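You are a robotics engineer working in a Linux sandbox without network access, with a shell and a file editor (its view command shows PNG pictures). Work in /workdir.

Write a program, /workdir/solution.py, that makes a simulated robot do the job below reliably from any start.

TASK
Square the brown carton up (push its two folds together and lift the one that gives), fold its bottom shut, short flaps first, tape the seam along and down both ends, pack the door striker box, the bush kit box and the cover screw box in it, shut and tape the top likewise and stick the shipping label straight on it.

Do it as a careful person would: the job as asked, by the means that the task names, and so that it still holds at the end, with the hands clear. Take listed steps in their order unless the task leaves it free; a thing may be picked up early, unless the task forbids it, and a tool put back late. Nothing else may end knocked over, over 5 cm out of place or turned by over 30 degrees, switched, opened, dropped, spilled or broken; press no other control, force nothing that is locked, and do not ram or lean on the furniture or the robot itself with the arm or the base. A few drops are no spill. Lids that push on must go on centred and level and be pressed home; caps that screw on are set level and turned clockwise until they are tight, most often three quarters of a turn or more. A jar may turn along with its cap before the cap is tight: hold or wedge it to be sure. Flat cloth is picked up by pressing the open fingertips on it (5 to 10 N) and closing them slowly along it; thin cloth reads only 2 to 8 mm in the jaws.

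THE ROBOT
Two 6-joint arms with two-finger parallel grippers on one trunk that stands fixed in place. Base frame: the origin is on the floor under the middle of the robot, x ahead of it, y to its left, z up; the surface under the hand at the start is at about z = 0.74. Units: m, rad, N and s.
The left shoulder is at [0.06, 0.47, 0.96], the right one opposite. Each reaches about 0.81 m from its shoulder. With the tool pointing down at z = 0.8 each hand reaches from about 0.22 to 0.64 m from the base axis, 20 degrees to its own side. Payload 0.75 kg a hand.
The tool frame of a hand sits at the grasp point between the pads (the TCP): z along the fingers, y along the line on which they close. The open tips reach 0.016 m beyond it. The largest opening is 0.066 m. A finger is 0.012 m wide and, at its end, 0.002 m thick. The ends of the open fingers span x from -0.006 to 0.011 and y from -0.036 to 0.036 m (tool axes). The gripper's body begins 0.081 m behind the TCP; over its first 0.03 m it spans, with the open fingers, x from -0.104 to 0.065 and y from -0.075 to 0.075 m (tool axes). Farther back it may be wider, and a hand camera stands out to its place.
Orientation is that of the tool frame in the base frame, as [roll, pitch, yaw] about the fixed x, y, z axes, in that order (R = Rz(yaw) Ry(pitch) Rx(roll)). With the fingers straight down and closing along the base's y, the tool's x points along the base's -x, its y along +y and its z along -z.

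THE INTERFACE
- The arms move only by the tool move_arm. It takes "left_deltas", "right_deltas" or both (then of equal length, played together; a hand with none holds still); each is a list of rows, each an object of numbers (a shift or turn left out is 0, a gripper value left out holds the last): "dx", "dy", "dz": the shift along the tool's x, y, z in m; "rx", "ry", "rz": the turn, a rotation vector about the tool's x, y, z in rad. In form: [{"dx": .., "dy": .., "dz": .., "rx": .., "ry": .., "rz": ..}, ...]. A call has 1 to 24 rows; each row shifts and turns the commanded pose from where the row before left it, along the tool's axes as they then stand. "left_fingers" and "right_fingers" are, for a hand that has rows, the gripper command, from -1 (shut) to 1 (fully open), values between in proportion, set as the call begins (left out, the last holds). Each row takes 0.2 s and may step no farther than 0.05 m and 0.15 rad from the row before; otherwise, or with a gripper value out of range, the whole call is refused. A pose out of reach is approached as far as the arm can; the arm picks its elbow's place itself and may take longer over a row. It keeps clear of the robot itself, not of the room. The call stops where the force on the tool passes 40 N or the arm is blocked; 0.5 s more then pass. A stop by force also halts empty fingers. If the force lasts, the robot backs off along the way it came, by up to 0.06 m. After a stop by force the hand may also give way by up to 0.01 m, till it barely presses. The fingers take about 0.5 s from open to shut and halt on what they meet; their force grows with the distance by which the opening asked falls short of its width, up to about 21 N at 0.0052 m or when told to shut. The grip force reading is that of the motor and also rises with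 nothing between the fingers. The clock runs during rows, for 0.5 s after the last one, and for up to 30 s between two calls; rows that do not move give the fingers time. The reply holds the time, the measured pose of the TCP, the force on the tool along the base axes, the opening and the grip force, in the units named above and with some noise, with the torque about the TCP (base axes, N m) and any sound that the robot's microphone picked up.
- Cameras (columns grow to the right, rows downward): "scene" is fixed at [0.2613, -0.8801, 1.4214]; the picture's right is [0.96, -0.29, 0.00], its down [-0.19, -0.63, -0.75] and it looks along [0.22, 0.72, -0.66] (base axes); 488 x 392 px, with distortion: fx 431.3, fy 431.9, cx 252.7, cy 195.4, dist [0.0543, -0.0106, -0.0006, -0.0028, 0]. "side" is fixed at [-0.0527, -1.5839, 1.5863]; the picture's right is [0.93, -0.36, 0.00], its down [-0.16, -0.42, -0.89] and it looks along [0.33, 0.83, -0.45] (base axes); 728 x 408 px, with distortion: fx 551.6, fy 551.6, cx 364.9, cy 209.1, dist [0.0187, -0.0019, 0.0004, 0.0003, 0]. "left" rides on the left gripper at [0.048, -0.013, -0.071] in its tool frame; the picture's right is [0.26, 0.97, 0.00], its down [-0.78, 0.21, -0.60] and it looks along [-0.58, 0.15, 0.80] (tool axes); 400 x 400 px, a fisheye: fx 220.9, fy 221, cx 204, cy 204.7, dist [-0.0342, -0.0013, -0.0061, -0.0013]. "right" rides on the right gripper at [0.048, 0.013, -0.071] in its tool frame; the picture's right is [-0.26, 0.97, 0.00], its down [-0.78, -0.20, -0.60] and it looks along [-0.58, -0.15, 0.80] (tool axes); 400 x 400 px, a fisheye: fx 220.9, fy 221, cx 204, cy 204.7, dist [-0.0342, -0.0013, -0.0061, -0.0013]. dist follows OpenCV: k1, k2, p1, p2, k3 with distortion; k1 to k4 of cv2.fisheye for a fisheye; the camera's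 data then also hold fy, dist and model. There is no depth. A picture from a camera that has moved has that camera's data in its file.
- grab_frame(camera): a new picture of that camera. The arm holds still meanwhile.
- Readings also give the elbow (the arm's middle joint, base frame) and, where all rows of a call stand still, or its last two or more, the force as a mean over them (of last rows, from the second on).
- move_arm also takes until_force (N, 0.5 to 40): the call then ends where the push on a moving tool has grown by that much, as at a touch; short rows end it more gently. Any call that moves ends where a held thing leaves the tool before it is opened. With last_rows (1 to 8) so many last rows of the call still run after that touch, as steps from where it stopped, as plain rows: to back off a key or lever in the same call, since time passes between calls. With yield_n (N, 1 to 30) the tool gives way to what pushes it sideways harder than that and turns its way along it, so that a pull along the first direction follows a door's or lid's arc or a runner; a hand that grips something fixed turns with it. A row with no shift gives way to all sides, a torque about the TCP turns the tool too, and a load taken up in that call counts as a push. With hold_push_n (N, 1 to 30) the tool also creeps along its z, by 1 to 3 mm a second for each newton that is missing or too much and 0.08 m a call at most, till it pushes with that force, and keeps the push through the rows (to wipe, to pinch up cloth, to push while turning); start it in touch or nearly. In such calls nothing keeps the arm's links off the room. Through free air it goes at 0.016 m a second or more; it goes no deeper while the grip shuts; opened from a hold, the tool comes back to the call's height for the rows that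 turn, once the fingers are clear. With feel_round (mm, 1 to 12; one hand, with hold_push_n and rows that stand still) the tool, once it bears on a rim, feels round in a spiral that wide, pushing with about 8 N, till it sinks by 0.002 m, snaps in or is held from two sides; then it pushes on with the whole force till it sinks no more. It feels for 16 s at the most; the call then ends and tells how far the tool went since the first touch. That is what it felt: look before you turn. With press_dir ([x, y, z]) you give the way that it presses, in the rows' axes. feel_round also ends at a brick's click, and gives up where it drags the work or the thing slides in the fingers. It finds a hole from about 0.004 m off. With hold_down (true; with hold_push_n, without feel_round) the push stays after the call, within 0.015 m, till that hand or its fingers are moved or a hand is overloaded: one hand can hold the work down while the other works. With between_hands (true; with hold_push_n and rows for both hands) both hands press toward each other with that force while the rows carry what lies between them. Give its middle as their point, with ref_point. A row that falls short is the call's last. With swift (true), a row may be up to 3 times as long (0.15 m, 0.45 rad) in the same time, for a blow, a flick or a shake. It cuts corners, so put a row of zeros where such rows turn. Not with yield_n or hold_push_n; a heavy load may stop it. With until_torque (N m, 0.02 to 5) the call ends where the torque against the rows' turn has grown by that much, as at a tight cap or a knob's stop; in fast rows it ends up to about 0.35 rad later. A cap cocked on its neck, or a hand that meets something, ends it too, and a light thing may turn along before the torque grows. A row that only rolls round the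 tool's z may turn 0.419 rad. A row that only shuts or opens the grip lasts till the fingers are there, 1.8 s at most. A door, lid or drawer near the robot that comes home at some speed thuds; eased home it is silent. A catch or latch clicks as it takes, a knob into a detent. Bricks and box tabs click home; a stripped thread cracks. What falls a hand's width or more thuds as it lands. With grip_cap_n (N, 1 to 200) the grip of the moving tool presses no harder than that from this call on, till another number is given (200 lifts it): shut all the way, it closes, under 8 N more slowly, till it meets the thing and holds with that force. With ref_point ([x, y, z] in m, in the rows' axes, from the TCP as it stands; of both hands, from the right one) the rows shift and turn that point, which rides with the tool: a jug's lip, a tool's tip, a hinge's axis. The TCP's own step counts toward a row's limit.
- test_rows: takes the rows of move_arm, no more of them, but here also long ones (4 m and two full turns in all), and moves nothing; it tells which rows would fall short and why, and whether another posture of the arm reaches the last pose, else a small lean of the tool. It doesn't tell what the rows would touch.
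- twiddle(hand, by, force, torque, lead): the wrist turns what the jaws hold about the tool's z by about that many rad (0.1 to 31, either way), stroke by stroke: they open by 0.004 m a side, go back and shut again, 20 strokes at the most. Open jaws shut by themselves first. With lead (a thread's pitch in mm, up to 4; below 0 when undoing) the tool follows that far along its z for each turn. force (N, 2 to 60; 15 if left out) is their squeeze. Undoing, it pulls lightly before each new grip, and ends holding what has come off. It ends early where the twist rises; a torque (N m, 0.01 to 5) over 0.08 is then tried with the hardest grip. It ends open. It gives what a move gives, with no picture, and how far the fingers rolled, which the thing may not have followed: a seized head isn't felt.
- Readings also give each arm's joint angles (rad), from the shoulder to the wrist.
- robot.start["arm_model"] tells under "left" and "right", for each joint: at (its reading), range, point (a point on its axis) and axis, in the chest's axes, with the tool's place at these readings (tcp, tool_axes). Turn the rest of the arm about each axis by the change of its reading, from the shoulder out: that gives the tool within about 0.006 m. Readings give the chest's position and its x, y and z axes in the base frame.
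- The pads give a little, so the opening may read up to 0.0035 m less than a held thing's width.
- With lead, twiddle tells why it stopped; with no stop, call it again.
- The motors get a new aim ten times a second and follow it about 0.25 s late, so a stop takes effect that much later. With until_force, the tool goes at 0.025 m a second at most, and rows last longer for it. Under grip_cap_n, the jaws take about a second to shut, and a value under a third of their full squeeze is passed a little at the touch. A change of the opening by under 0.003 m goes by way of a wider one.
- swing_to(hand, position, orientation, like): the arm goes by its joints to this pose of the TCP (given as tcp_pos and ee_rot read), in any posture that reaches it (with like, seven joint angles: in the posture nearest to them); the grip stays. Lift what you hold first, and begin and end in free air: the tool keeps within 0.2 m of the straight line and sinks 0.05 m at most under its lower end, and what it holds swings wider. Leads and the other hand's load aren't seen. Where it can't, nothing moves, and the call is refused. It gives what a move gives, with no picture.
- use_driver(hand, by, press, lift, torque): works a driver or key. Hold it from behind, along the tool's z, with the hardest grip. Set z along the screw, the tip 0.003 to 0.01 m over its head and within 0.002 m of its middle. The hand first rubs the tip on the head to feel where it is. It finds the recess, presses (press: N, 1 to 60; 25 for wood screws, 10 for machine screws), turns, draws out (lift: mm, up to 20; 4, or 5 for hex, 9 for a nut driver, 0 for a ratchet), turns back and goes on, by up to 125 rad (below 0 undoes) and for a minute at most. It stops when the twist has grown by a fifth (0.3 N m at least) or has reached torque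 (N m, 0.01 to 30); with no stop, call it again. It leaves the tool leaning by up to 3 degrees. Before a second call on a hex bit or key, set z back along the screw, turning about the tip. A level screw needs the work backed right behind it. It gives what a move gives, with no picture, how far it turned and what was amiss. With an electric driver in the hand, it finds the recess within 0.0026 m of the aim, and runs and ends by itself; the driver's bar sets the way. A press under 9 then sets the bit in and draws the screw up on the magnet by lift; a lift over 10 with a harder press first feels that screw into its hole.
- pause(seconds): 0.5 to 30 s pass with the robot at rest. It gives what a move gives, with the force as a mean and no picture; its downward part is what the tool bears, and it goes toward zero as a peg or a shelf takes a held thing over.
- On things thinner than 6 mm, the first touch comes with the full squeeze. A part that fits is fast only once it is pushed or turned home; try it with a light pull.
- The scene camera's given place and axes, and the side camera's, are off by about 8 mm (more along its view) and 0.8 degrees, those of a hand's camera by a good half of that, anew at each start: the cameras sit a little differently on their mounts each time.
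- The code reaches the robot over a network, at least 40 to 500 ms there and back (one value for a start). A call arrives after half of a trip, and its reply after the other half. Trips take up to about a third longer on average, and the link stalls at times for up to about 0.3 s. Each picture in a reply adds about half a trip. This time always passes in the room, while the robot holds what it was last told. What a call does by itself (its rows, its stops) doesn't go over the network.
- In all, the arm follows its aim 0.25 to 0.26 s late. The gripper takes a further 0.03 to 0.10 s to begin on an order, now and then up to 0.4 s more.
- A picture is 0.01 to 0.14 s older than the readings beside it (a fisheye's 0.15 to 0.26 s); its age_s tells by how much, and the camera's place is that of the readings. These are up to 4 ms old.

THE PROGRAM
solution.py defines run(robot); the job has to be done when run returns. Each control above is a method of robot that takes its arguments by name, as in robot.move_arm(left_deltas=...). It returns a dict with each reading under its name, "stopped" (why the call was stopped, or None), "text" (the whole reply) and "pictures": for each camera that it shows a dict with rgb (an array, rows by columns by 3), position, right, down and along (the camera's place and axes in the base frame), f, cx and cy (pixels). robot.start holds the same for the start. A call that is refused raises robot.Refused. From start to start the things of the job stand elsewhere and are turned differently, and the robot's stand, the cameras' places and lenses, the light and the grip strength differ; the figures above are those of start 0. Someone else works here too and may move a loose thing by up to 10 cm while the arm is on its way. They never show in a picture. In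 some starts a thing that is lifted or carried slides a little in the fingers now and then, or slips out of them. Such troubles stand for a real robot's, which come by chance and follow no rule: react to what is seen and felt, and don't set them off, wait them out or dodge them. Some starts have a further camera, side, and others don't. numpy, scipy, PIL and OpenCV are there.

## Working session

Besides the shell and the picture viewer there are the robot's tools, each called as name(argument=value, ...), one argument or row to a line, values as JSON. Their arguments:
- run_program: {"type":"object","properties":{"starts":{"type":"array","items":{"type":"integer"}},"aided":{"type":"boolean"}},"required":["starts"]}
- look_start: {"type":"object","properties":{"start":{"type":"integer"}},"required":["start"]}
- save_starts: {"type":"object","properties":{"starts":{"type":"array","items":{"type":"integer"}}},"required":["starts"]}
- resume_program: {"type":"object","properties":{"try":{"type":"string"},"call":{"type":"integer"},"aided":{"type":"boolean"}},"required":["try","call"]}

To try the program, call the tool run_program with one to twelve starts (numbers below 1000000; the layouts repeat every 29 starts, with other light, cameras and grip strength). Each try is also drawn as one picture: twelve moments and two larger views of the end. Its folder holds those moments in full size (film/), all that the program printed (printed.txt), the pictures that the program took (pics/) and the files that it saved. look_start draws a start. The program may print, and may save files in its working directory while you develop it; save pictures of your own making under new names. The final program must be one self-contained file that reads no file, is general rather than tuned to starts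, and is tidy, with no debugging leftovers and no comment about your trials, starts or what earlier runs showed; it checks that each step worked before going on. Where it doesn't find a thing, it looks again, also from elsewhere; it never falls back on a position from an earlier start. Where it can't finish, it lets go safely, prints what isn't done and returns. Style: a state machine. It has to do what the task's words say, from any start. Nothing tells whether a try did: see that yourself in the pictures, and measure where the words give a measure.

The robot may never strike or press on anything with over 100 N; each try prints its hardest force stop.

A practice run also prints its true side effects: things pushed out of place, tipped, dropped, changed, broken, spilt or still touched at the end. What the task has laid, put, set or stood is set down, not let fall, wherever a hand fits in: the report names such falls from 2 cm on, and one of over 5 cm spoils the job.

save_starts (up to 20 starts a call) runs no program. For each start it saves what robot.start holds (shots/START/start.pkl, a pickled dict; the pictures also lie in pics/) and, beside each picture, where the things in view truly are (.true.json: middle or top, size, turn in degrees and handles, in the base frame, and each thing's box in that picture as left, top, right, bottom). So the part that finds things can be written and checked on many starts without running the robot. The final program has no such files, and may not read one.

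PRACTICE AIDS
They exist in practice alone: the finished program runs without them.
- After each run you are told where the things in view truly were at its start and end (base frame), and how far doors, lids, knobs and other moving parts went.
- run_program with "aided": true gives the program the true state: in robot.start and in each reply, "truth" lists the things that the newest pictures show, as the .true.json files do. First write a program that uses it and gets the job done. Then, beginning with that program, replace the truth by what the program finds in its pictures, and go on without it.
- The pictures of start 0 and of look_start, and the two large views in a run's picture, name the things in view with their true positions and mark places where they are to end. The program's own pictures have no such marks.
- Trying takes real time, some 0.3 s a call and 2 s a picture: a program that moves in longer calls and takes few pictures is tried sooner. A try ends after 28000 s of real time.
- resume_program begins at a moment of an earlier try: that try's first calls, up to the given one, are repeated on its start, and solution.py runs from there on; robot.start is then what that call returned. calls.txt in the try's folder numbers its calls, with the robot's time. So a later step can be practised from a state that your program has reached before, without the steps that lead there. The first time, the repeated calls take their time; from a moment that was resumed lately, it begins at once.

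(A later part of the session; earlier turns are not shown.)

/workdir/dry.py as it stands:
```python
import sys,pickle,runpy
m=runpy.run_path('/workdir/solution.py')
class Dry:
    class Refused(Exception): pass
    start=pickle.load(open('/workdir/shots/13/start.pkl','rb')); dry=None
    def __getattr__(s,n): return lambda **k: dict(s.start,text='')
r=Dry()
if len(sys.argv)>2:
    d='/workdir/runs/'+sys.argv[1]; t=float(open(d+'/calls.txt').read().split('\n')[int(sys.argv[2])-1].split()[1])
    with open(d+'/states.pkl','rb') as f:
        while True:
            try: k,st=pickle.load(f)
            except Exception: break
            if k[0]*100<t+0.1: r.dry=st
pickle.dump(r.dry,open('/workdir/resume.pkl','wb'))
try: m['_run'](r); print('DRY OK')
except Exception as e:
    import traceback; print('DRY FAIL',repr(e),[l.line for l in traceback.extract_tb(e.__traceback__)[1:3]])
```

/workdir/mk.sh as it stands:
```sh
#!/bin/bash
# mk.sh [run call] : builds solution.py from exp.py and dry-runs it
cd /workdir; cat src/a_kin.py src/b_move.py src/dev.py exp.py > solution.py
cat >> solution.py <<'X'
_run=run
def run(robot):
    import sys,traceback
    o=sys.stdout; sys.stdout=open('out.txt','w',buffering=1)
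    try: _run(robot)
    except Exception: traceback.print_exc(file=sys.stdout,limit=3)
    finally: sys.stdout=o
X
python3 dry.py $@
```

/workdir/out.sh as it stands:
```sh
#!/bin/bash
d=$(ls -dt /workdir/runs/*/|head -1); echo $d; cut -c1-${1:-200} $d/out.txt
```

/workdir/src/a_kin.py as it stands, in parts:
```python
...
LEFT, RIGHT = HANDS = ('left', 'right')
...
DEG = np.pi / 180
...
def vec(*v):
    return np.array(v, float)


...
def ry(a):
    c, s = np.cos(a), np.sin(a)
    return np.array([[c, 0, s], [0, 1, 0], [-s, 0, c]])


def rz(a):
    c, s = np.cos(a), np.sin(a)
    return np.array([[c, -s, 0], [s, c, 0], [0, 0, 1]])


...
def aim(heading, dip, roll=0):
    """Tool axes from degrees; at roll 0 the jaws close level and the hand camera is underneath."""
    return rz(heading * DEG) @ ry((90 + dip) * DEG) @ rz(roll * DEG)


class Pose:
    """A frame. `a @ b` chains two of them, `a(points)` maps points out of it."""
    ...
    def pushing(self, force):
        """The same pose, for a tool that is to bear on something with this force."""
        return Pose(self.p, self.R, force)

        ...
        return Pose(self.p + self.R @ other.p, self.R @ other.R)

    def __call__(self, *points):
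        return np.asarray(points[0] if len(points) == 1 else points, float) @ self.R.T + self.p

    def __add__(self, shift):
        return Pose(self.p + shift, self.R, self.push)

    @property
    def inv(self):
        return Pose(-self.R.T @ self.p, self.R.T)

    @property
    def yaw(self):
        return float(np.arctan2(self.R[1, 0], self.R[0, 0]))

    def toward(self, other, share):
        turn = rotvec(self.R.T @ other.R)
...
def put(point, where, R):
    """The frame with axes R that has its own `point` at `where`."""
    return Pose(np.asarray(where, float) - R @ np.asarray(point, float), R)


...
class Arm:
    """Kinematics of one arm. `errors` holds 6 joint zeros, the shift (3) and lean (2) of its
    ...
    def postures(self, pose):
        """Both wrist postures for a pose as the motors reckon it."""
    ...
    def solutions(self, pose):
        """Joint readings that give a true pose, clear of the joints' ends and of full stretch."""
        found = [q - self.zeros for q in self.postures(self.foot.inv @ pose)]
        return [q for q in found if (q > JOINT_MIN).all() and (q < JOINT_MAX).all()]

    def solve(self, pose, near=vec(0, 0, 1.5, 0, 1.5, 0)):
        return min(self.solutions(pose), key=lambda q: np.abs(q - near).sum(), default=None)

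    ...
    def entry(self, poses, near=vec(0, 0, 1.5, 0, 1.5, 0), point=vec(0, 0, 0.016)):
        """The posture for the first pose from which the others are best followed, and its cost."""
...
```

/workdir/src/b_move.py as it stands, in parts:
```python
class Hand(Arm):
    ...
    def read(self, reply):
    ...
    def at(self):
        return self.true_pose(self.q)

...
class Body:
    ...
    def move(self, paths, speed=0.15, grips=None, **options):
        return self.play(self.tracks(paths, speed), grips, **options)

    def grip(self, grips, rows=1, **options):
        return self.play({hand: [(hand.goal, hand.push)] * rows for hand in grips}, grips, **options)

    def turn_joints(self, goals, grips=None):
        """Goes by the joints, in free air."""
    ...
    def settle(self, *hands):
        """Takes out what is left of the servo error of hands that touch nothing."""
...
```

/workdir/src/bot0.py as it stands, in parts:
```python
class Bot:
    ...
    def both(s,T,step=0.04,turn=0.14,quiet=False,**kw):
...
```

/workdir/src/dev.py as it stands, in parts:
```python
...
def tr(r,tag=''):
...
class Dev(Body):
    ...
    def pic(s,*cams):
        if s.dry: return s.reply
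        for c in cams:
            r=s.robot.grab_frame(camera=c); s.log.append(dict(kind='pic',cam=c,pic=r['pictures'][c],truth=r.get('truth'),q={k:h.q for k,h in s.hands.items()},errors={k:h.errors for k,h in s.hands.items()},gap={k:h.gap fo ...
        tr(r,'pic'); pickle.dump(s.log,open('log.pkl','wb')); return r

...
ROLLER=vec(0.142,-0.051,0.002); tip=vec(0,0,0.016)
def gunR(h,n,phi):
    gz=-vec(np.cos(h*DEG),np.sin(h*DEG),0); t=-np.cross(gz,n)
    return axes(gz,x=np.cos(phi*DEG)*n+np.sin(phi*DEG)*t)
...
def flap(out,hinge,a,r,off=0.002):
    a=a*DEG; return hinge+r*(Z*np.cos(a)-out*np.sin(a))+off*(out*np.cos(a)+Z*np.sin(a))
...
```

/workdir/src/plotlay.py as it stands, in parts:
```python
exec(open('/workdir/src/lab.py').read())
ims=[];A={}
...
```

View /workdir/runs/043_start13/film.png

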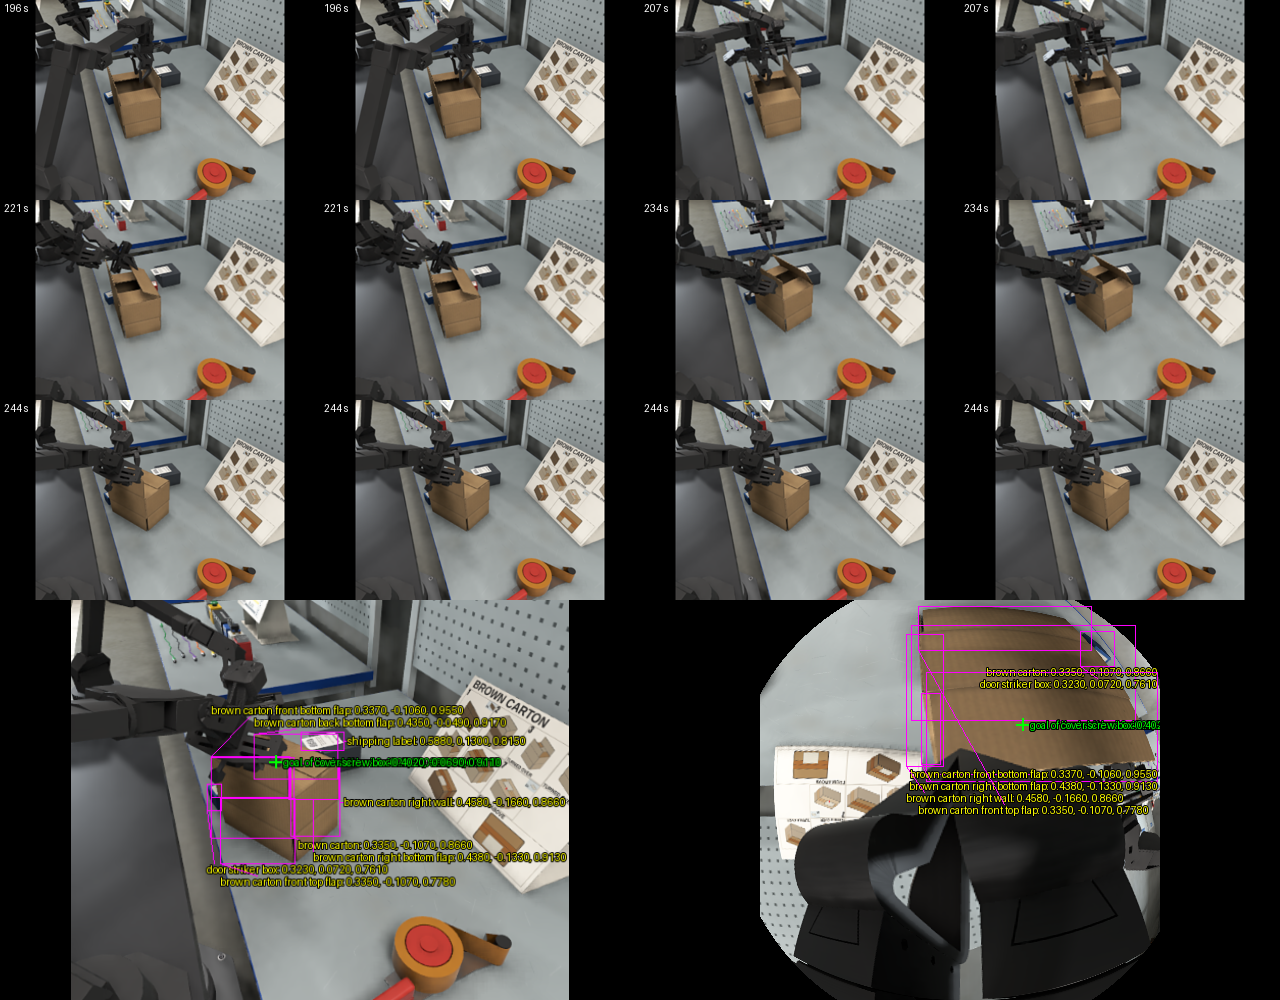

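```bash
cd /workdir
cat > exp.py <<'E'
def run(robot):
    b=Dev(robot,13); L,R=b.left,b.right; b.verbose=False
    T=Pose((0.3735,-0.1005,0.918),rz(-1.5*DEG))
    def pinch(h,a,out=0): return T@Pose(R=rz(0 if h is L else np.pi))@Pose((0.0767,0,-0.002),ry(-a*DEG))@put(tip,(0,0.085+out,0.058),aim(-90,15,0))
    def wedge(z): return T@put(tip,(-0.028,0,z),aim(180,96,0))
    def press(z,f=0,y=0.06): return (T@put(tip,(0,y,z),aim(-90,60,0))).pushing(-f*Z)
    def rep(a): tr(b.reply,a); print('      ',L.force,R.force,((L.at.p-L.aim.p)*1e3).round(),((R.at.p-R.aim.p)*1e3).round(),L.gap,R.gap)
    def path(h): return [pinch(h,0,0.08)+Z*0.04,pinch(h,0,0.05),pinch(h,0),pinch(h,40),pinch(h,80),pinch(h,60,0.05)]
    b.move({R:R.aim+Z*0.1}); b.turn_joints({R:R.solve(wedge(0.12)),L:L.entry(path(L))[0]},{L:0.04,R:G})
    b.move({L:path(L)[1:3],R:[wedge(0.06),wedge(0.025)]},0.1); b.settle(L,R); b.grip({L:0}); rep('pinch')
    b.move({R:wedge(-0.018)},0.05); rep('wedge')
    b.move({L:[pinch(L,a).pushing(-3*Z) for a in (15,30,45,55)]},0.08); rep(55)
    b.move({R:wedge(0.12)},0.1,grips={R:0.04}); rep('out')
    b.move({L:[pinch(L,a).pushing(-3*Z) for a in (70,80)],R:[R.aim-Y*0.08,R.aim-Y*0.16]},0.1); rep(80)
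    b.turn_joints({R:R.entry(path(R))[0]}); b.move({R:path(R)[1:3]},0.1); b.settle(R); b.grip({R:0}); rep('pinch')
    for a in (15,30,45,60,70,80): b.move({R:pinch(R,a),L:pinch(L,80).pushing(-3*Z*(1-a/80))},0.08); rep(a)
    b.grip({L:0,R:0},2); rep('hold')
    b.move({h:pinch(h,55) for h in (L,R)},0.1); b.grip({L:0.014,R:0.014}); b.move({h:pinch(h,50,0.06) for h in (L,R)},0.1); rep('free')
    b.move({h:h.aim+Z*0.06 for h in (L,R)})
    b.turn_joints({L:L.solve(press(0.09))},{L:G}); rep('over')
    for z,f in ((0.045,0),(0.025,6),(0.006,10),(0.005,15)): b.move({L:press(z,f)},0.06); rep(z)
    b.pic('scene')
E
./mk.sh 039_start13 70 2>&1 | grep -E '^[lr] |DRY'
```

```text
r [ 0.406 -0.102  1.044] [0.77 0.69 0.6  0.16 1.95 0.87]
r [ 0.344 -0.1    1.054] [ 0.96  0.33  1.16 -0.07  1.57 -2.13]
l [0.455 0.078 1.018] [ 0.46  0.4   1.65 -1.58 -1.11  1.11]
l [ 0.453 -0.002  0.978] [ 0.61  0.58  1.49 -1.5  -0.97  1.08]
r [ 0.344 -0.1    0.959] [ 0.96  0.35  1.44 -0.07  1.27 -2.11]
l [ 0.453 -0.002  0.978] [ 0.61  0.58  1.49 -1.5  -0.97  1.08]
r [ 0.344 -0.1    0.916] [ 0.96  0.39  1.53 -0.07  1.14 -2.09]
l [ 0.402 -0.001  0.952] [ 0.74  0.48  1.88 -0.87 -0.88 -0.44]
r [ 0.344 -0.1    1.054] [ 0.96  0.33  1.16 -0.07  1.57 -2.13]
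DRY FAIL TypeError("unsupported operand type(s) for -: 'Pose' and 'float'") ['b.move({L:[pinch(L,a).pushing(-3*Z) for a in (70,80)],R:[R.aim-Y*0.08,R.aim-Y*0.16]},0.1); rep(80)']
```

```bash
cd /workdir; python3 - <<'E'
s=open('src/a_kin.py').read()
s=s.replace('''    @property
    def inv(self):''','''    def __sub__(self, shift):
        return self + -shift

    @property
    def inv(self):''')
open('src/a_kin.py','w').write(s)
E
./mk.sh 039_start13 70 2>&1 | grep -E '^[lr] |DRY' | tail -n +10
```

```text
l [ 0.392 -0.     0.927] [ 0.77  0.57  1.94 -0.65 -1.04 -1.07]
r [ 0.344 -0.26   1.054] [ 0.68 -0.09  1.7  -0.05  1.42 -2.4 ]
r [ 0.292 -0.279  1.018] [-0.02 -0.21  2.5   1.41  1.37 -2.26]
r [ 0.294 -0.199  0.978] [ 0.33 -0.04  2.5   1.71  1.12 -2.43]
r [ 0.294 -0.199  0.978] [ 0.33 -0.04  2.5   1.71  1.12 -2.43]
r [ 0.31  -0.199  0.976] [ 0.29  0.05  2.4   1.63  1.19 -2.15]
l [ 0.392 -0.     0.927] [ 0.77  0.57  1.94 -0.65 -1.04 -1.07]
r [ 0.325 -0.2    0.97 ] [ 0.26  0.15  2.32  1.58  1.27 -1.9 ]
l [ 0.392 -0.     0.927] [ 0.77  0.57  1.94 -0.65 -1.04 -1.07]
r [ 0.338 -0.2    0.96 ] [ 0.24  0.26  2.24  1.55  1.35 -1.67]
l [ 0.392 -0.     0.927] [ 0.77  0.57  1.94 -0.65 -1.04 -1.07]
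r [ 0.348 -0.2    0.947] [ 0.22  0.36  2.18  1.55  1.42 -1.46]
l [ 0.392 -0.     0.927] [ 0.77  0.57  1.94 -0.65 -1.04 -1.07]
r [ 0.353 -0.2    0.937] [ 0.21  0.43  2.15  1.55  1.47 -1.33]
l [ 0.392 -0.     0.927] [ 0.77  0.57  1.94 -0.65 -1.04 -1.07]
r [ 0.355 -0.201  0.927] [ 0.21  0.5   2.12  1.56  1.51 -1.21]
l [ 0.392 -0.     0.927] [ 0.77  0.57  1.94 -0.65 -1.04 -1.07]
l [ 0.392 -0.     0.927] [ 0.77  0.57  1.94 -0.65 -1.04 -1.07]
r [ 0.355 -0.201  0.927] [ 0.21  0.5   2.12  1.56  1.51 -1.21]
l [ 0.402 -0.001  0.952] [ 0.74  0.48  1.88 -0.87 -0.88 -0.44]
r [ 0.345 -0.2    0.952] [ 0.23  0.33  2.2   1.55  1.4  -1.53]
l [ 0.402 -0.001  0.952] [ 0.74  0.48  1.88 -0.87 -0.88 -0.44]
r [ 0.345 -0.2    0.952] [ 0.23  0.33  2.2   1.55  1.4  -1.53]
l [0.407 0.059 0.956] [ 0.61  0.39  2.01 -1.   -0.98 -0.32]
r [ 0.34  -0.26   0.956] [ 0.04  0.27  2.26  1.4   1.48 -1.63]
l [0.407 0.059 1.016] [ 0.61  0.25  1.97 -1.13 -0.9  -0.11]
r [ 0.34  -0.26   1.016] [ 0.04  0.1   2.22  1.39  1.53 -1.43]
l [ 0.375 -0.033  1.022] [ 0.91  0.54  0.99  0.37  1.17 -0.79]
l [ 0.375 -0.033  0.977] [ 0.91  0.55  1.13  0.4   1.03 -0.84]
l [ 0.375 -0.033  0.957] [ 0.91  0.56  1.17  0.41  0.97 -0.87]
l [ 0.375 -0.033  0.938] [ 0.91  0.57  1.21  0.42  0.92 -0.89]
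l [ 0.375 -0.033  0.937] [ 0.91  0.57  1.22  0.42  0.92 -0.9 ]
DRY OK
```

resume_program(
  try="039_start13",
  call=70,
  aided=true,
)

```text
start 13: the program ran to its end; ended at 245 s after 30 calls; force stops 0; side effects: sp carton back bottom is still touched; sp carton front bottom is still touched; picture: runs/044_start13/film.png
truly, at the start (base frame, m): brown carton middle [0.44, -0.125, 0.742], turned -90.0 degrees; door striker box middle [0.323, 0.072, 0.761], turned -169.0 degrees; brown carton inside top [0.395, -0.125, 0.818], turned -90.0 degrees; bush kit box middle [0.507, 0.082, 0.758], turned -10.0 degrees; cover screw box middle [0.472, 0.201, 0.755], turned -42.0 degrees; shipping label middle [0.588, 0.13, 0.815], turned -90.0 degrees; brown carton left bottom flap middle [0.355, -0.09, 0.748], turned to 0.0 degrees (shut 90.0, open 0.0); brown carton front bottom flap middle [0.351, -0.125, 0.742], turned to 0.0 degrees (shut 90.0, open 0.0); brown carton left wall middle [0.44, -0.09, 0.748], turned to 2.0 degrees (shut 90.0, open 0.0); brown carton back bottom flap middle [0.351, -0.275, 0.751], turned to 0.0 degrees (shut 90.0, open 0.0); brown carton back wall middle [0.44, -0.275, 0.751], turned to 178.0 degrees (shut 90.0, open 0.0); brown carton right bottom flap middle [0.355, -0.31, 0.744], turned to -0.0 degrees (shut 90.0, open 0.0); brown carton left top flap middle [0.525, -0.09, 0.748], turned to 0.0 degrees (shut 90.0, open 0.0); brown carton right wall middle [0.44, -0.31, 0.744], turned to 2.0 degrees (shut 90.0, open 0.0); brown carton front top flap middle [0.529, -0.125, 0.742], turned to 0.0 degrees (shut 90.0, open 0.0); brown carton back top flap middle [0.529, -0.275, 0.751], turned to 0.0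 degrees (shut 90.0, open 0.0)
truly, at the end (base frame, m): brown carton middle [0.275, -0.111, 0.866], turned -84.0 degrees; door striker box middle [0.323, 0.072, 0.761], turned -169.0 degrees; brown carton inside top [0.351, -0.103, 0.911], turned -84.0 degrees; bush kit box middle [0.507, 0.082, 0.758], turned -10.0 degrees; cover screw box middle [0.472, 0.201, 0.755], turned -42.0 degrees; shipping label middle [0.588, 0.13, 0.815], turned -90.0 degrees; brown carton left bottom flap middle [0.343, -0.033, 0.913], turned to 89.6 degrees (shut 90.0, open 0.0); brown carton back bottom flap middle [0.397, -0.104, 0.939], turned to 55.7 degrees (shut 90.0, open 0.0); brown carton left wall middle [0.34, 0.005, 0.866], turned to 87.8 degrees (shut 90.0, open 0.0); brown carton front bottom flap middle [0.313, -0.107, 0.92], turned to 85.0 degrees (shut 90.0, open 0.0); brown carton back wall middle [0.428, -0.101, 0.866], turned to 92.2 degrees (shut 90.0, open 0.0); brown carton right bottom flap middle [0.361, -0.179, 0.914], turned to 89.2 degrees (shut 90.0, open 0.0); brown carton right wall middle [0.363, -0.217, 0.866], turned to 87.8 degrees (shut 90.0, open 0.0); brown carton left top flap middle [0.34, 0.005, 0.781], turned to 0.0 degrees (shut 90.0, open 0.0); brown carton back top flap middle [0.428, -0.101, 0.778], turned to 0.6 degrees (shut 90.0, open 0.0); brown carton front top flap middle [0.277, -0.111, 0.778], turned to 3.6 degrees (shut 90.0, open 0.0)
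truly, parts that move: brown carton left bottom flap turns from 90 (shut) to 0 (open) degrees: 0 at the start, 0 to 96.2 on the way, 89.6 at the end; brown carton front bottom flap turns from 90 (shut) to 0 (open) degrees: 0 at the start, -1.3 to 85 on the way, 85 at the end; brown carton left wall turns from 90 (shut) to 0 (open) degrees: 2 at the start, 2 to 87.8 on the way, 87.8 at the end; brown carton back bottom flap turns from 90 (shut) to 0 (open) degrees: 0 at the start, -1.3 to 77.8 on the way, 55.7 at the end; brown carton back wall turns from 90 (shut) to 0 (open) degrees: 178 at the start, 92.2 to 178 on the way, 92.2 at the end; brown carton right bottom flap turns from 90 (shut) to 0 (open) degrees: -0 at the start, -0 to 100 on the way, 89.2 at the end; brown carton left top flap turns from 90 (shut) to 0 (open) degrees: 0 at the start, 0 to 0 on the way, 0 at the end; brown carton right wall turns from 90 (shut) to 0 (open) degrees: 2 at the start, 2 to 87.8 on the way, 87.8 at the end
```

```bash
cd /workdir; ./out.sh 200
```

```text
/workdir/runs/044_start13/
   T pinch carton [0.296, -0.096, 0.867] y-91 t90 fbf=-1.3 ftf=1 lbf=80.2 lw=87.4 rbf=89.8 rw=87.4
       [-3.8  3.7 -0.3] [0.6 0.4 2.2] [-0. -0.  0.] [0. 0. 1.] 0.0023 0.0659
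   T wedge carton [0.296, -0.095, 0.866] y-91 t90 fbf=-1.3 ftf=1 lbf=96.1 lw=87.4 rbf=99.3 rw=87.4
       [-3.4  2.9 -0.4] [0.2 0.7 3.3] [ 0. -0. -0.] [0. 0. 2.] 0.0023 0.0655
   T 55 carton [0.297, -0.095, 0.866] y-91 t90 bbf=53.1 fbf=-1.3 ftf=1 lbf=96.2 lw=87.7 rbf=100 rw=87.7
       [-0.6  0.1  5.5] [ 0.4 -0.4  4.1] [1. 1. 1.] [1. 1. 1.] 0.0023 0.0655
   T out carton [0.297, -0.095, 0.866] y-91 t90 bbf=53.4 fbf=-1.3 ftf=1 lbf=85.7 lw=87.8 rbf=88.7 rw=87.8
       [ 2.3 -0.3  5.1] [-3.2 -3.8 -2.6] [0. 1. 1.] [-0.  0. -3.] 0.0023 0.0406
   T 80 carton [0.297, -0.094, 0.866] y-91 t90 bbf=77.7 fbf=-1.3 lbf=88.4 lw=87.7 rbf=89.4 rw=87.7
       [1.1 0.5 5.4] [2.4 3.9 1.6] [0. 1. 1.] [-0.  1.  3.] 0.0023 0.0406
   T pinch carton [0.298, -0.094, 0.866] y-91 t90 bbf=77.7 lbf=88.4 lw=87.7 rbf=89.4 rw=87.7
       [1. 1. 6.] [-0.3 -1.3 -0.8] [1. 1. 1.] [ 1.  1. -1.] 0.0023 0.0023
   T 15 carton [0.297, -0.094, 0.867] y-91 t90 bbf=77.7 fbf=11.5 lbf=88.4 lw=87.6 rbf=89.4 rw=87.6
       [1.4 1.3 6.1] [-4.7 -2.2  0. ] [1. 1. 1.] [-3.  1.  1.] 0.0023 0.0023
   T 30 carton [0.298, -0.094, 0.867] y-91 t90 bbf=77.8 fbf=25.8 lbf=88.4 lw=87.6 rbf=89.4 rw=87.6
       [1.5 1.7 4.6] [-5.3 -1.9  1.7] [1. 1. 1.] [-3.  1.  2.] 0.0023 0.0023
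   T 45 carton [0.298, -0.094, 0.867] y-91 t90 bbf=77.8 btf=1.1 fbf=40.8 lbf=88.4 lw=87.6 rbf=89.4 rw=87.6
       [0.7 0.6 4.8] [-5.8 -1.2  2.8] [1. 2. 1.] [-3.  1.  4.] 0.0023 0.0023
   T 60 carton [0.298, -0.094, 0.867] y-91 t90 bbf=77.8 btf=1.1 fbf=56.3 lbf=88.8 lw=87.6 rbf=89.4 rw=87.6
       [ 0.6 -1.4  4. ] [-5.5 -0.9  2.9] [1. 1. 1.] [-3.  1.  4.] 0.0023 0.0023
   T 70 carton [0.298, -0.093, 0.866] y-91 t90 bbf=77.7 btf=1.1 fbf=66.3 lbf=89.1 lw=87.7 rbf=89.4 rw=87.7
       [2.1 0.1 3.6] [-4.3 -3.6  3.2] [1. 1. 1.] [-3.  1.  5.] 0.0023 0.0023
   T 80 carton [0.298, -0.093, 0.866] y-91 t90 bbf=77.6 btf=1.1 fbf=76.5 lbf=89.4 lw=87.7 rbf=89.4 rw=87.7
       [1.  0.  4.2] [-4.8 -2.3  4.3] [1. 2. 1.] [-2.  1.  5.] 0.0023 0.0023
   T hold carton [0.299, -0.093, 0.866] y-91 t90 bbf=77.6 btf=1.1 fbf=76.9 lbf=89.4 lw=87.7 rbf=89.4 rw=87.7
       [ 0.7 -1.5  4. ] [-4.7 -1.7  2.9] [1. 2. 1.] [-1.  1.  5.] 0.0023 0.0023
   T free carton [0.296, -0.108, 0.866] y-87 t90 bbf=45 fbf=39.1 lbf=88.3 lw=87.8 rbf=88.4 rw=87.8
       [ 3.1 -3.2 -3.2] [ 4.   1.6 -2.3] [ 0.  1. -1.] [0. 1. 3.] 0.0144 0.0144
   T over carton [0.296, -0.108, 0.866] y-87 t90 bbf=45 fbf=39.1 lbf=88.3 lw=87.8 rbf=88.4 rw=87.8
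       [-5.6  6.3 -2. ] [-0.5  0.2 -2.8] [-0.  1.  1.] [-1.  1.  4.] 0.0659 0.0144
   T 0.045 carton [0.288, -0.109, 0.866] y-87 t88 bbf=44.9 fbf=53.5 ftf=2.6 lbf=88.7 lw=87.8 rbf=88.4 rw=87.8
       [ 2.2 -1.5  5.4] [-0.2  0.5 -2.7] [1. 0. 5.] [-1.  1.  4.] 0.0659 0.0144
   T 0.025 carton [0.279, -0.109, 0.865] y-86 t85 bbf=44.9 fbf=74.5 ftf=5.6 lbf=89.3 lw=87.7 rbf=88.5 rw=87.7
       [ 1.3 -1.5  6. ] [ 0.2  0.3 -2.5] [1. 1. 3.] [-1.  1.  5.] 0.0659 0.0144
   T 0.006 carton [0.275, -0.111, 0.866] y-84 t90 bbf=52.1 fbf=83.6 ftf=3.8 lbf=89.5 lw=87.7 rbf=89 rw=87.7
       [ 0.5  1.2 12.7] [ 0.4  0.6 -2.9] [2. 1. 6.] [-1.  0.  5.] 0.0659 0.0144
   T 0.005 carton [0.275, -0.111, 0.866] y-84 t90 bbf=55.6 fbf=84.9 ftf=3.7 lbf=89.6 lw=87.8 rbf=89.2 rw=87.8
       [ 0.2  0.6 14.7] [ 0.7  0.  -2.5] [2. 2. 5.] [-0.  0.  5.] 0.0659 0.0144
   T pic carton [0.275, -0.111, 0.866] y-84 t90 bbf=55.7 fbf=84.9 ftf=3.7 lbf=89.6 lw=87.8 rbf=89.2 rw=87.8
```

```bash
cd /workdir; tail -12 runs/044_start13/calls.txt | cut -c1-150; sed -n 1,200p runs/011_start13/calls.txt | cut -c1-120 | head -20; ls runs/011_start13; tail -32 runs/011_start13/*.py 2>/dev/null | head -30
```

```text
89 230.4 s move_arm
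90 231.5 s move_arm
91 232.9 s move_arm
92 233.9 s move_arm
93 235.3 s move_arm
94 236.3 s move_arm
95 240.1 s move_arm
96 241.5 s move_arm
97 242.6 s move_arm
98 243.6 s move_arm
99 244.4 s move_arm
100 244.5 s grab_frame
1 2.0 s swing_to
2 4.0 s move_arm
3 4.1 s grab_frame
4 5.8 s move_arm
5 5.9 s grab_frame
6 7.6 s move_arm
7 7.7 s grab_frame
8 7.8 s grab_frame
9 9.5 s pause
10 12.3 s move_arm
11 12.4 s grab_frame
12 12.6 s grab_frame
13 12.7 s grab_frame
14 14.4 s pause
15 16.4 s swing_to
16 18.3 s move_arm
17 22.7 s move_arm
18 22.8 s grab_frame
19 22.9 s grab_frame
20 23.1 s grab_frame
calls.txt
film
film.png
log.pkl
out.txt
pics
printed.txt
solution.py
states.pkl
        tr(r,'pic'); pickle.dump(s.log,open('log.pkl','wb')); return r

import sys as _sys, types as _types
_m=_types.ModuleType('devpose'); _m.Pose=Pose; Pose.__module__='devpose'; _sys.modules['devpose']=_m
ROLLER=vec(0.142,-0.051,0.002)
def gunR(h,n,phi):
    gz=-vec(np.cos(h*DEG),np.sin(h*DEG),0); t=-np.cross(gz,n)
    return axes(gz,x=np.cos(phi*DEG)*n+np.sin(phi*DEG)*t)
def run(robot):
    b=Dev(robot,13); L,R=b.left,b.right
    G=Pose((0.484,-0.516,0.769),rz(10*DEG))
    T=Pose((-0.048,-0.017,-0.004),axes(-Z,x=-X))
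    tip=vec(0,0,0.016)
    b.to(R,G@T+Z*0.1); b.move({R:G@T},0.08); b.settle(R); b.pic('right')
    b.grip({R:0}); b.pic('right')
    b.move({R:G@T+Z*0.03},0.03); b.pic('right','side')
    print(robot.pause(seconds=1)['right_contact_force'])
    b.move({R:G@T+Z*0.2},0.08); b.pic('right','side','scene')
    print(robot.pause(seconds=1)['text'])
    b.to(L,put(tip,[0.53,-0.05,0.8],aim(-70,55,0)))
    b.move({L:put(tip,[0.53,-0.05,0.749],aim(-70,55,0)).pushing(-10*Z)},0.05)
    P=put(ROLLER,[0.5,-0.3,0.81],gunR(45,-Z,-20))
    q=R.solve(P@T,R.goal); print(R.goal,q)
    b.turn_joints({R:q}); b.pic('right','side','scene','left')
    print(robot.pause(seconds=1)['text'])
_run=run
def run(robot):
    import sys,traceback
    o=sys.stdout; sys.stdout=open('out.txt','w',buffering=1)
    try: _run(robot)
```

```bash
cd /workdir; ls runs/004_start27/pics runs/011_start13/pics; cat src/mont.py; python3 src/mont.py 4 400 $(ls runs/004_start27/pics/*.png | head -8)
```

```text
runs/004_start27/pics:
000_left.json
000_left.png
000_right.json
000_right.png
000_scene.json
000_scene.png
000_side.json
000_side.png
004_right.json
004_right.png
008_right.json
008_right.png
012_right.json
012_right.png
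015_right.json
015_right.png
019_right.json
019_right.png
022_right.json
022_right.png
026_right.json
026_right.png
029_right.json
029_right.png
033_right.json
033_right.png
036_right.json
036_right.png
040_right.json
040_right.png
043_right.json
043_right.png
047_right.json
047_right.png
050_right.json
050_right.png
054_right.json
054_right.png
057_right.json
057_right.png
061_right.json
061_right.png
065_right.json
065_right.png
068_right.json
068_right.png
072_right.json
072_right.png
075_right.json
075_right.png
078_right.json
078_right.png
079_scene.json
079_scene.png
080_side.json
080_side.png

runs/011_start13/pics:
000_left.json
000_left.png
000_right.json
000_right.png
000_scene.json
000_scene.png
000_side.json
000_side.png
003_right.json
003_right.png
006_right.json
006_right.png
008_right.json
008_right.png
009_side.json
009_side.png
013_right.json
013_right.png
014_side.json
014_side.png
015_scene.json
015_scene.png
021_right.json
021_right.png
022_side.json
022_side.png
023_scene.json
023_scene.png
024_left.json
024_left.png
import sys,os
from PIL import Image, ImageDraw
def mont(files,out,cols=4,w=None,crop=None):
    ims=[Image.open(f).convert('RGB') for f in files]
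    if crop: ims=[i.crop(crop) for i in ims]
    if w: ims=[i.resize((w,int(i.size[1]*w/i.size[0])),Image.LANCZOS) for i in ims]
    W=max(i.size[0] for i in ims);H=max(i.size[1] for i in ims)
    cols=min(cols,len(ims))
    M=Image.new('RGB',(W*cols,H*((len(ims)+cols-1)//cols)))
    for k,(f,i) in enumerate(zip(files,ims)):
        ImageDraw.Draw(i).text((3,3),os.path.basename(f)[:-4],fill=(255,255,0))
        M.paste(i,((k%cols)*W,(k//cols)*H))
    M.save(out)
if __name__=='__main__':
    mont(sys.argv[3:],'/workdir/v/m.png',int(sys.argv[1]),int(sys.argv[2]) or None)
```

View /workdir/v/m.png

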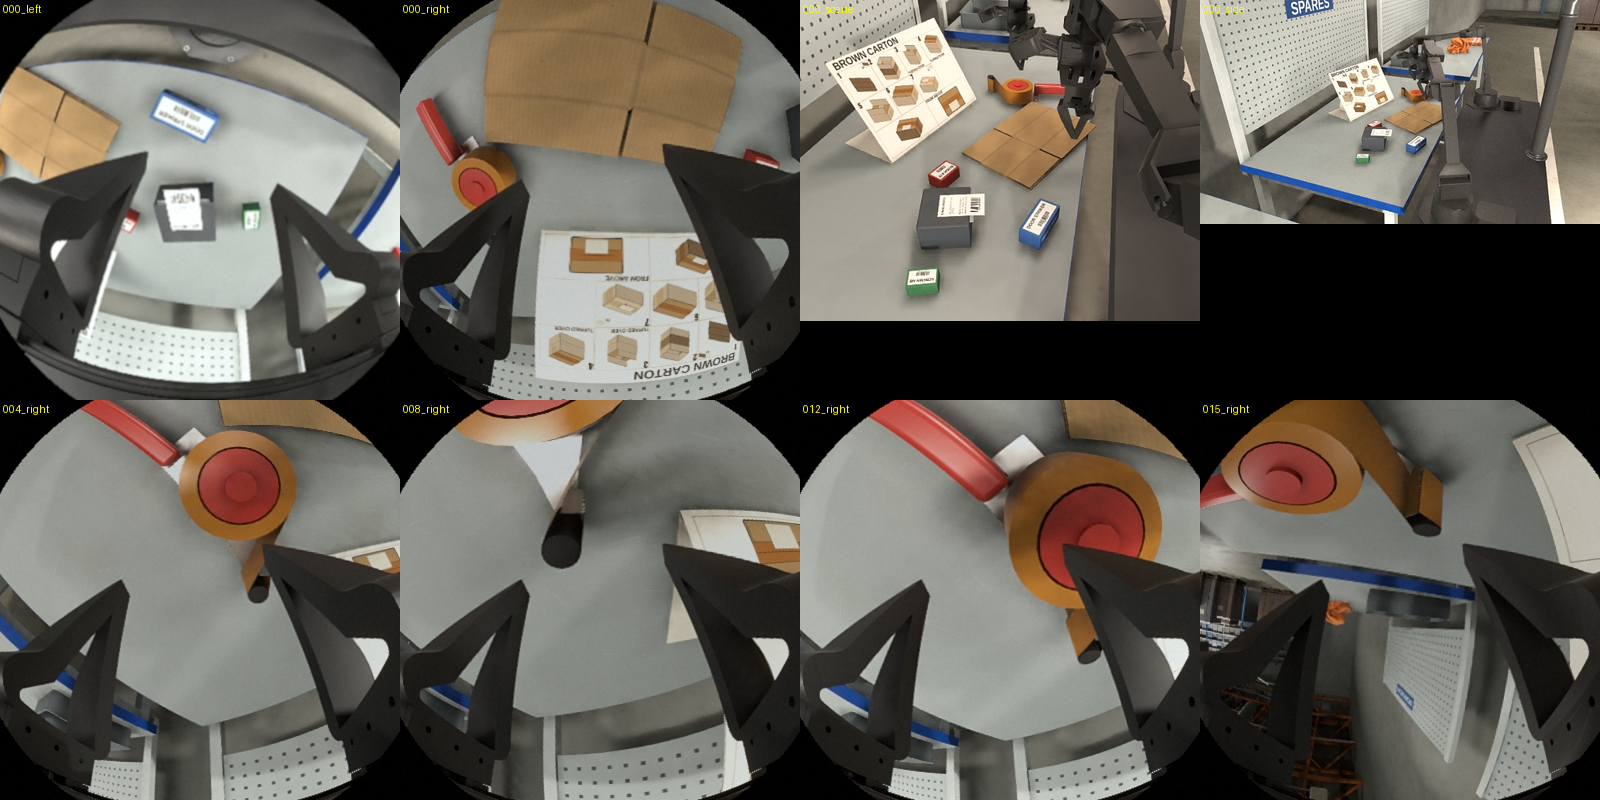

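```bash
cd /workdir; python3 src/mont.py 5 320 $(ls runs/004_start27/pics/*right.png | tail -n +6 | head -15)
```

```text
(no output)
```

View /workdir/v/m.png

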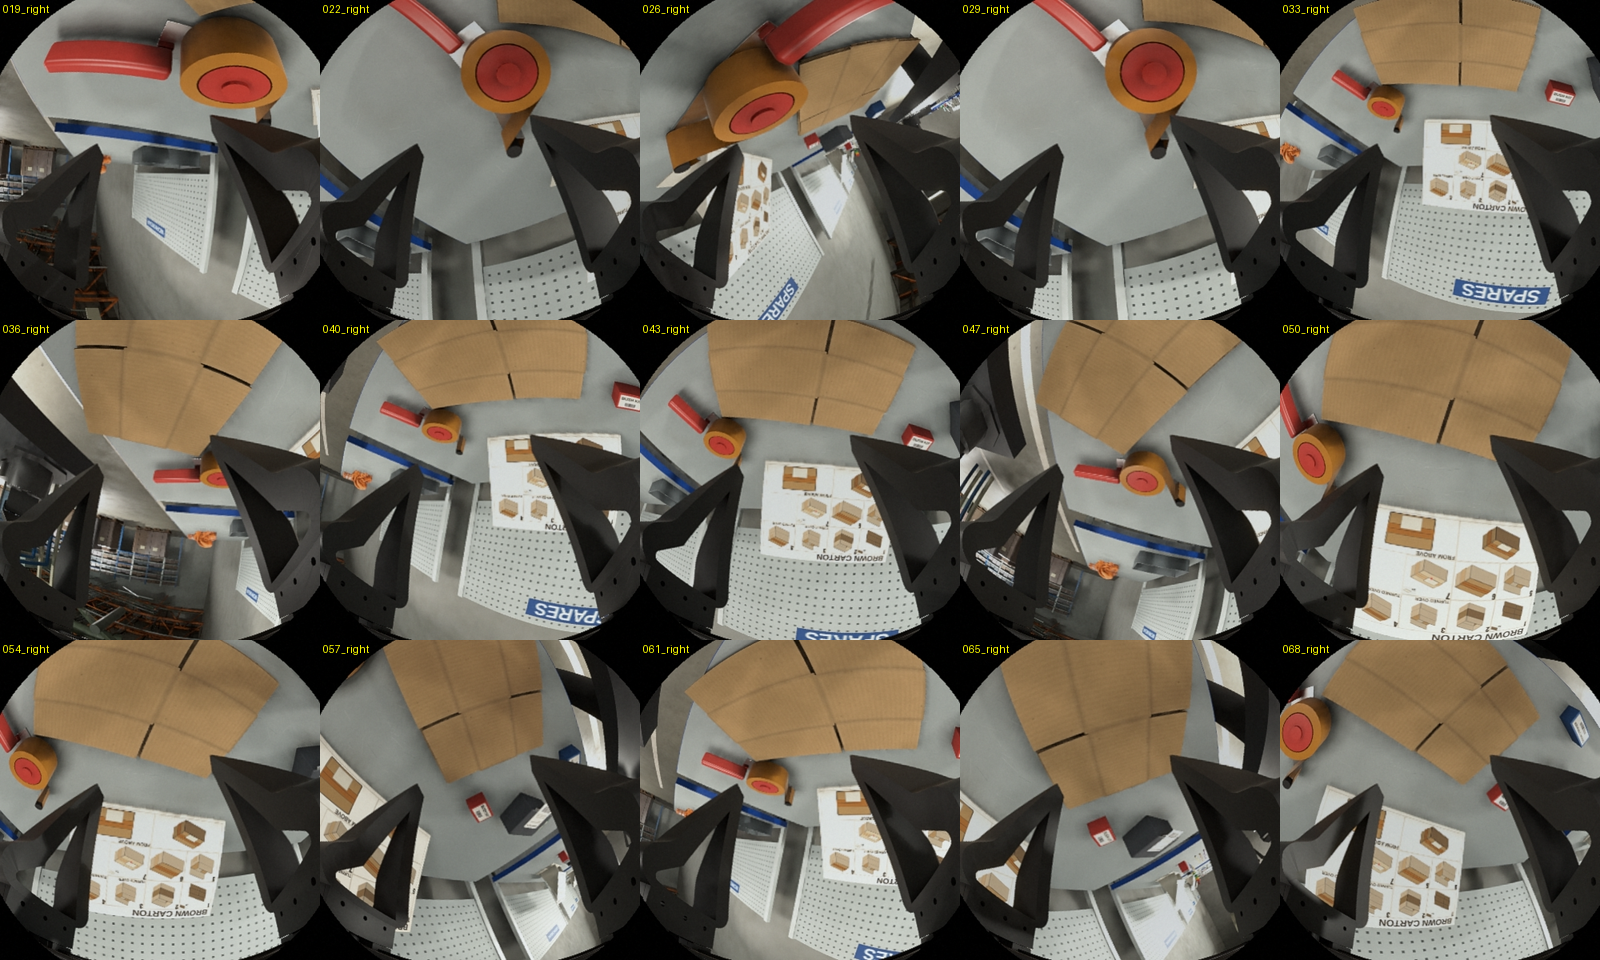

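```bash
cd /workdir
cat > exp.py <<'E'
def run(robot):
    b=Dev(robot,13); L,R=b.left,b.right; b.verbose=False
    T=Pose((0.375,-0.0985,0.918),rz(-1*DEG))
    def pinch(h,a,out=0): return T@Pose(R=rz(0 if h is L else np.pi))@Pose((0.0767,0,-0.002),ry(-a*DEG))@put(tip,(0,0.085+out,0.058),aim(-90,15,0))
    def far(a,off=0,f=0): return (T@put(tip+Y*0.034,flap(X,vec(0.0767,0.07,-0.002),a,0.044,np.interp(a,(0,90),(0.002,0.007))+off),aim(-90,50,0))).pushing(-f*(T.R@ry(-a*DEG)@X))
    def rep(a): tr(b.reply,a); print('      ',L.force,R.force,((L.at.p-L.aim.p)*1e3).round(),((R.at.p-R.aim.p)*1e3).round(),L.gap,R.gap)
    b.move({L:pinch(L,55)},0.1); b.grip({L:0.02}); b.move({L:[pinch(L,48,0.05),pinch(L,48,0.06)+Z*0.05]},0.1); rep('free')
    b.turn_joints({L:L.solve(far(35,0.03))},{L:G}); rep('over')
    for a,f in ((45,0),(60,3),(75,5),(80,5)): b.move({L:far(a,0,f)},0.06); rep(a)
    b.grip({R:0.008}); b.move({R:pinch(R,78,0.06)},0.1); rep('free')
    b.move({L:far(90,0,15)},0.06); rep(90)
    b.move({R:R.aim+vec(0,-0.05,0.06)})
    Gn=Pose((0.484,-0.516,0.769),rz(10*DEG)); H=Pose((-0.052,-0.017,-0.005),aim(0,56,0))
    b.turn_joints({R:R.solve(Gn@H+Z*0.12)},{R:0.05}); b.move({R:Gn@H},0.08); b.settle(R); b.grip({R:0}); rep('gun')
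    R.load=(0.55,H.inv(0.01,0,0)); R.bears_at=H.inv(ROLLER)
    b.move({R:Gn@H+Z*0.2},0.08); rep('up'); b.pic('right')
    def P(y,z,psi,f=(0,0,0)): return (T@put(ROLLER,(0,y,z),gunR(0,-Z,psi))@H).pushing(T.R@vec(*f))
    path=[P(-0.18,-0.045,40),P(-0.125,-0.045,40),P(-0.125,0,30),P(0,0.012,-10),P(0.125,0,-50),P(0.125,-0.05,-60)]
    q,c=R.entry(path,R.goal,R.bears_at); print(q,c,[np.round(R.solutions(p),2) for p in path])
    b.turn_joints({R:q}); rep('ready')
    b.pic('scene','right')
E
./mk.sh 044_start13 90 2>&1 | grep -vE '^   ' | tail -22
```

```text
l [0.403 0.001 0.952] [ 0.74  0.48  1.89 -0.86 -0.88 -0.45]
l [0.403 0.001 0.952] [ 0.74  0.48  1.89 -0.86 -0.88 -0.45]
l [0.408 0.061 1.008] [ 0.61  0.27  1.98 -1.12 -0.9  -0.1 ]
l [ 0.422 -0.019  0.984] [ 0.79  0.55  1.17  0.62  0.93 -1.07]
l [ 0.391 -0.018  0.963] [ 0.83  0.49  1.35  0.65  0.81 -1.11]
l [ 0.384 -0.018  0.955] [ 0.84  0.48  1.39  0.66  0.78 -1.12]
l [ 0.378 -0.018  0.946] [ 0.85  0.48  1.42  0.68  0.75 -1.14]
l [ 0.377 -0.018  0.942] [ 0.85  0.48  1.43  0.68  0.74 -1.15]
r [ 0.355 -0.201  0.927] [ 0.21  0.5   2.12  1.56  1.51 -1.21]
r [ 0.356 -0.259  0.929] [ 0.04  0.48  2.15  1.41  1.59 -1.26]
l [ 0.375 -0.018  0.935] [ 0.85  0.48  1.45  0.69  0.72 -1.16]
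r [ 0.356 -0.309  0.989] [-0.11  0.31  2.14  1.3   1.72 -1.1 ]
r [ 0.436 -0.542  0.884] [-0.35  0.01  2.34  0.88  0.36 -1.24]
r [ 0.436 -0.542  0.764] [-0.35  0.42  2.38  2.19  0.32 -2.6 ]
r [ 0.436 -0.542  0.764] [-0.35  0.42  2.38  2.19  0.32 -2.6 ]
r [ 0.436 -0.542  0.964] [-0.35 -0.17  2.21  0.53  0.6  -0.84]
None inf [array([[-0.21, -0.55,  2.69,  1.7 ,  0.51,  1.98],
DRY FAIL TypeError("unsupported operand type(s) for -: 'NoneType' and 'float'") ["b.turn_joints({R:q}); rep('ready')", 'poses = [hand.read_pose(hand.goal + (q - hand.goal) * s) for s in np.linspace(0, 1, 9)]']
```

```bash
cd /workdir; cat src/lab.py; cat > /tmp/t.py <<'E'
exec(open('/workdir/src/lab.py').read())
R=Arm(RIGHT); H=Pose((-0.052,-0.017,-0.005),aim(0,56,0))
for cx,cy,yaw in ((0.375,-0.0985,-1),(0.45,-0.15,0),(0.45,-0.1,20),(0.45,-0.1,35),(0.5,-0.15,20),(0.42,-0.1,45)):
  for top in (0.918,0.848):
    T=Pose((cx,cy,top),rz(yaw*DEG)); print(cx,cy,yaw,top)
    def P(y,z,psi): return T@put(ROLLER,(0,y,z),gunR(0,-Z,psi))@H
    for a in ((-0.14,-0.045,30),(0,0.012,-10),(0.125,-0.05,-20),(0.125,-0.05,-45)):
        p=P(*a); s=R.postures(p); print('   ',a,p.p.round(2),(p(0,0,-0.2)).round(2),np.round(s[0],2) if s else None)
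E
python3 /tmp/t.py
```

```text
# offline helper: everything in one namespace
import pickle,glob,json,sys,os,types
from PIL import Image
for _f in sorted(glob.glob('/workdir/src/[a-z]_*.py')): exec(compile(open(_f).read(),_f,'exec'))
np.set_printoptions(linewidth=200,suppress=True)
_m=types.ModuleType('devpose'); _m.Pose=Pose; sys.modules['devpose']=_m
def views(run,cams=None):
    out=[]
    for l in pickle.load(open(glob.glob(f'/workdir/runs/{run}*')[0]+'/log.pkl','rb')):
        if l['kind']!='pic' or (cams and l['cam'] not in cams): continue
        hs={}
        for k in HANDS:
            if 'q' in l: h=Arm(k); h.set_errors(l['errors'][k]); h.q=l['q'][k]; h.gap=l['gap'][k]
            else: h=Hand(k,l['r'])
            hs[k]=h
        v=View(l['pic'],hs.get(l['cam'])); v.hands=hs; v.truth={t['name']:t for t in l.get('truth') or []}; v.cam=l['cam']; v.log=l; out.append(v)
    return out
def show(ims,cols,scale=1):
    ims=[cv2.resize(i if i.ndim==3 else np.dstack([i]*3),None,fx=scale,fy=scale,interpolation=cv2.INTER_AREA if scale<1 else cv2.INTER_CUBIC) for i in map(lambda i:np.clip(i,0,255).astype(np.uint8),ims)]
    H=max(i.shape[0] for i in ims); W=max(i.shape[1] for i in ims); M=np.zeros((H*-(-len(ims)//cols),W*cols,3),np.uint8)
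    for n,i in enumerate(ims): M[n//cols*H:n//cols*H+i.shape[0],n%cols*W:n%cols*W+i.shape[1]]=i
    Image.fromarray(M).save('/workdir/v/m.png')
0.375 -0.0985 -1 0.918Traceback (most recent call last):
  File "/tmp/t.py", line 8, in <module>
    p=P(*a); s=R.postures(p); print('   ',a,p.p.round(2),(p(0,0,-0.2)).round(2),np.round(s[0],2) if s else None)
  File "/tmp/t.py", line 6, in P
    def P(y,z,psi): return T@put(ROLLER,(0,y,z),gunR(0,-Z,psi))@H
                                 ^^^^^^
NameError: name 'ROLLER' is not defined
```

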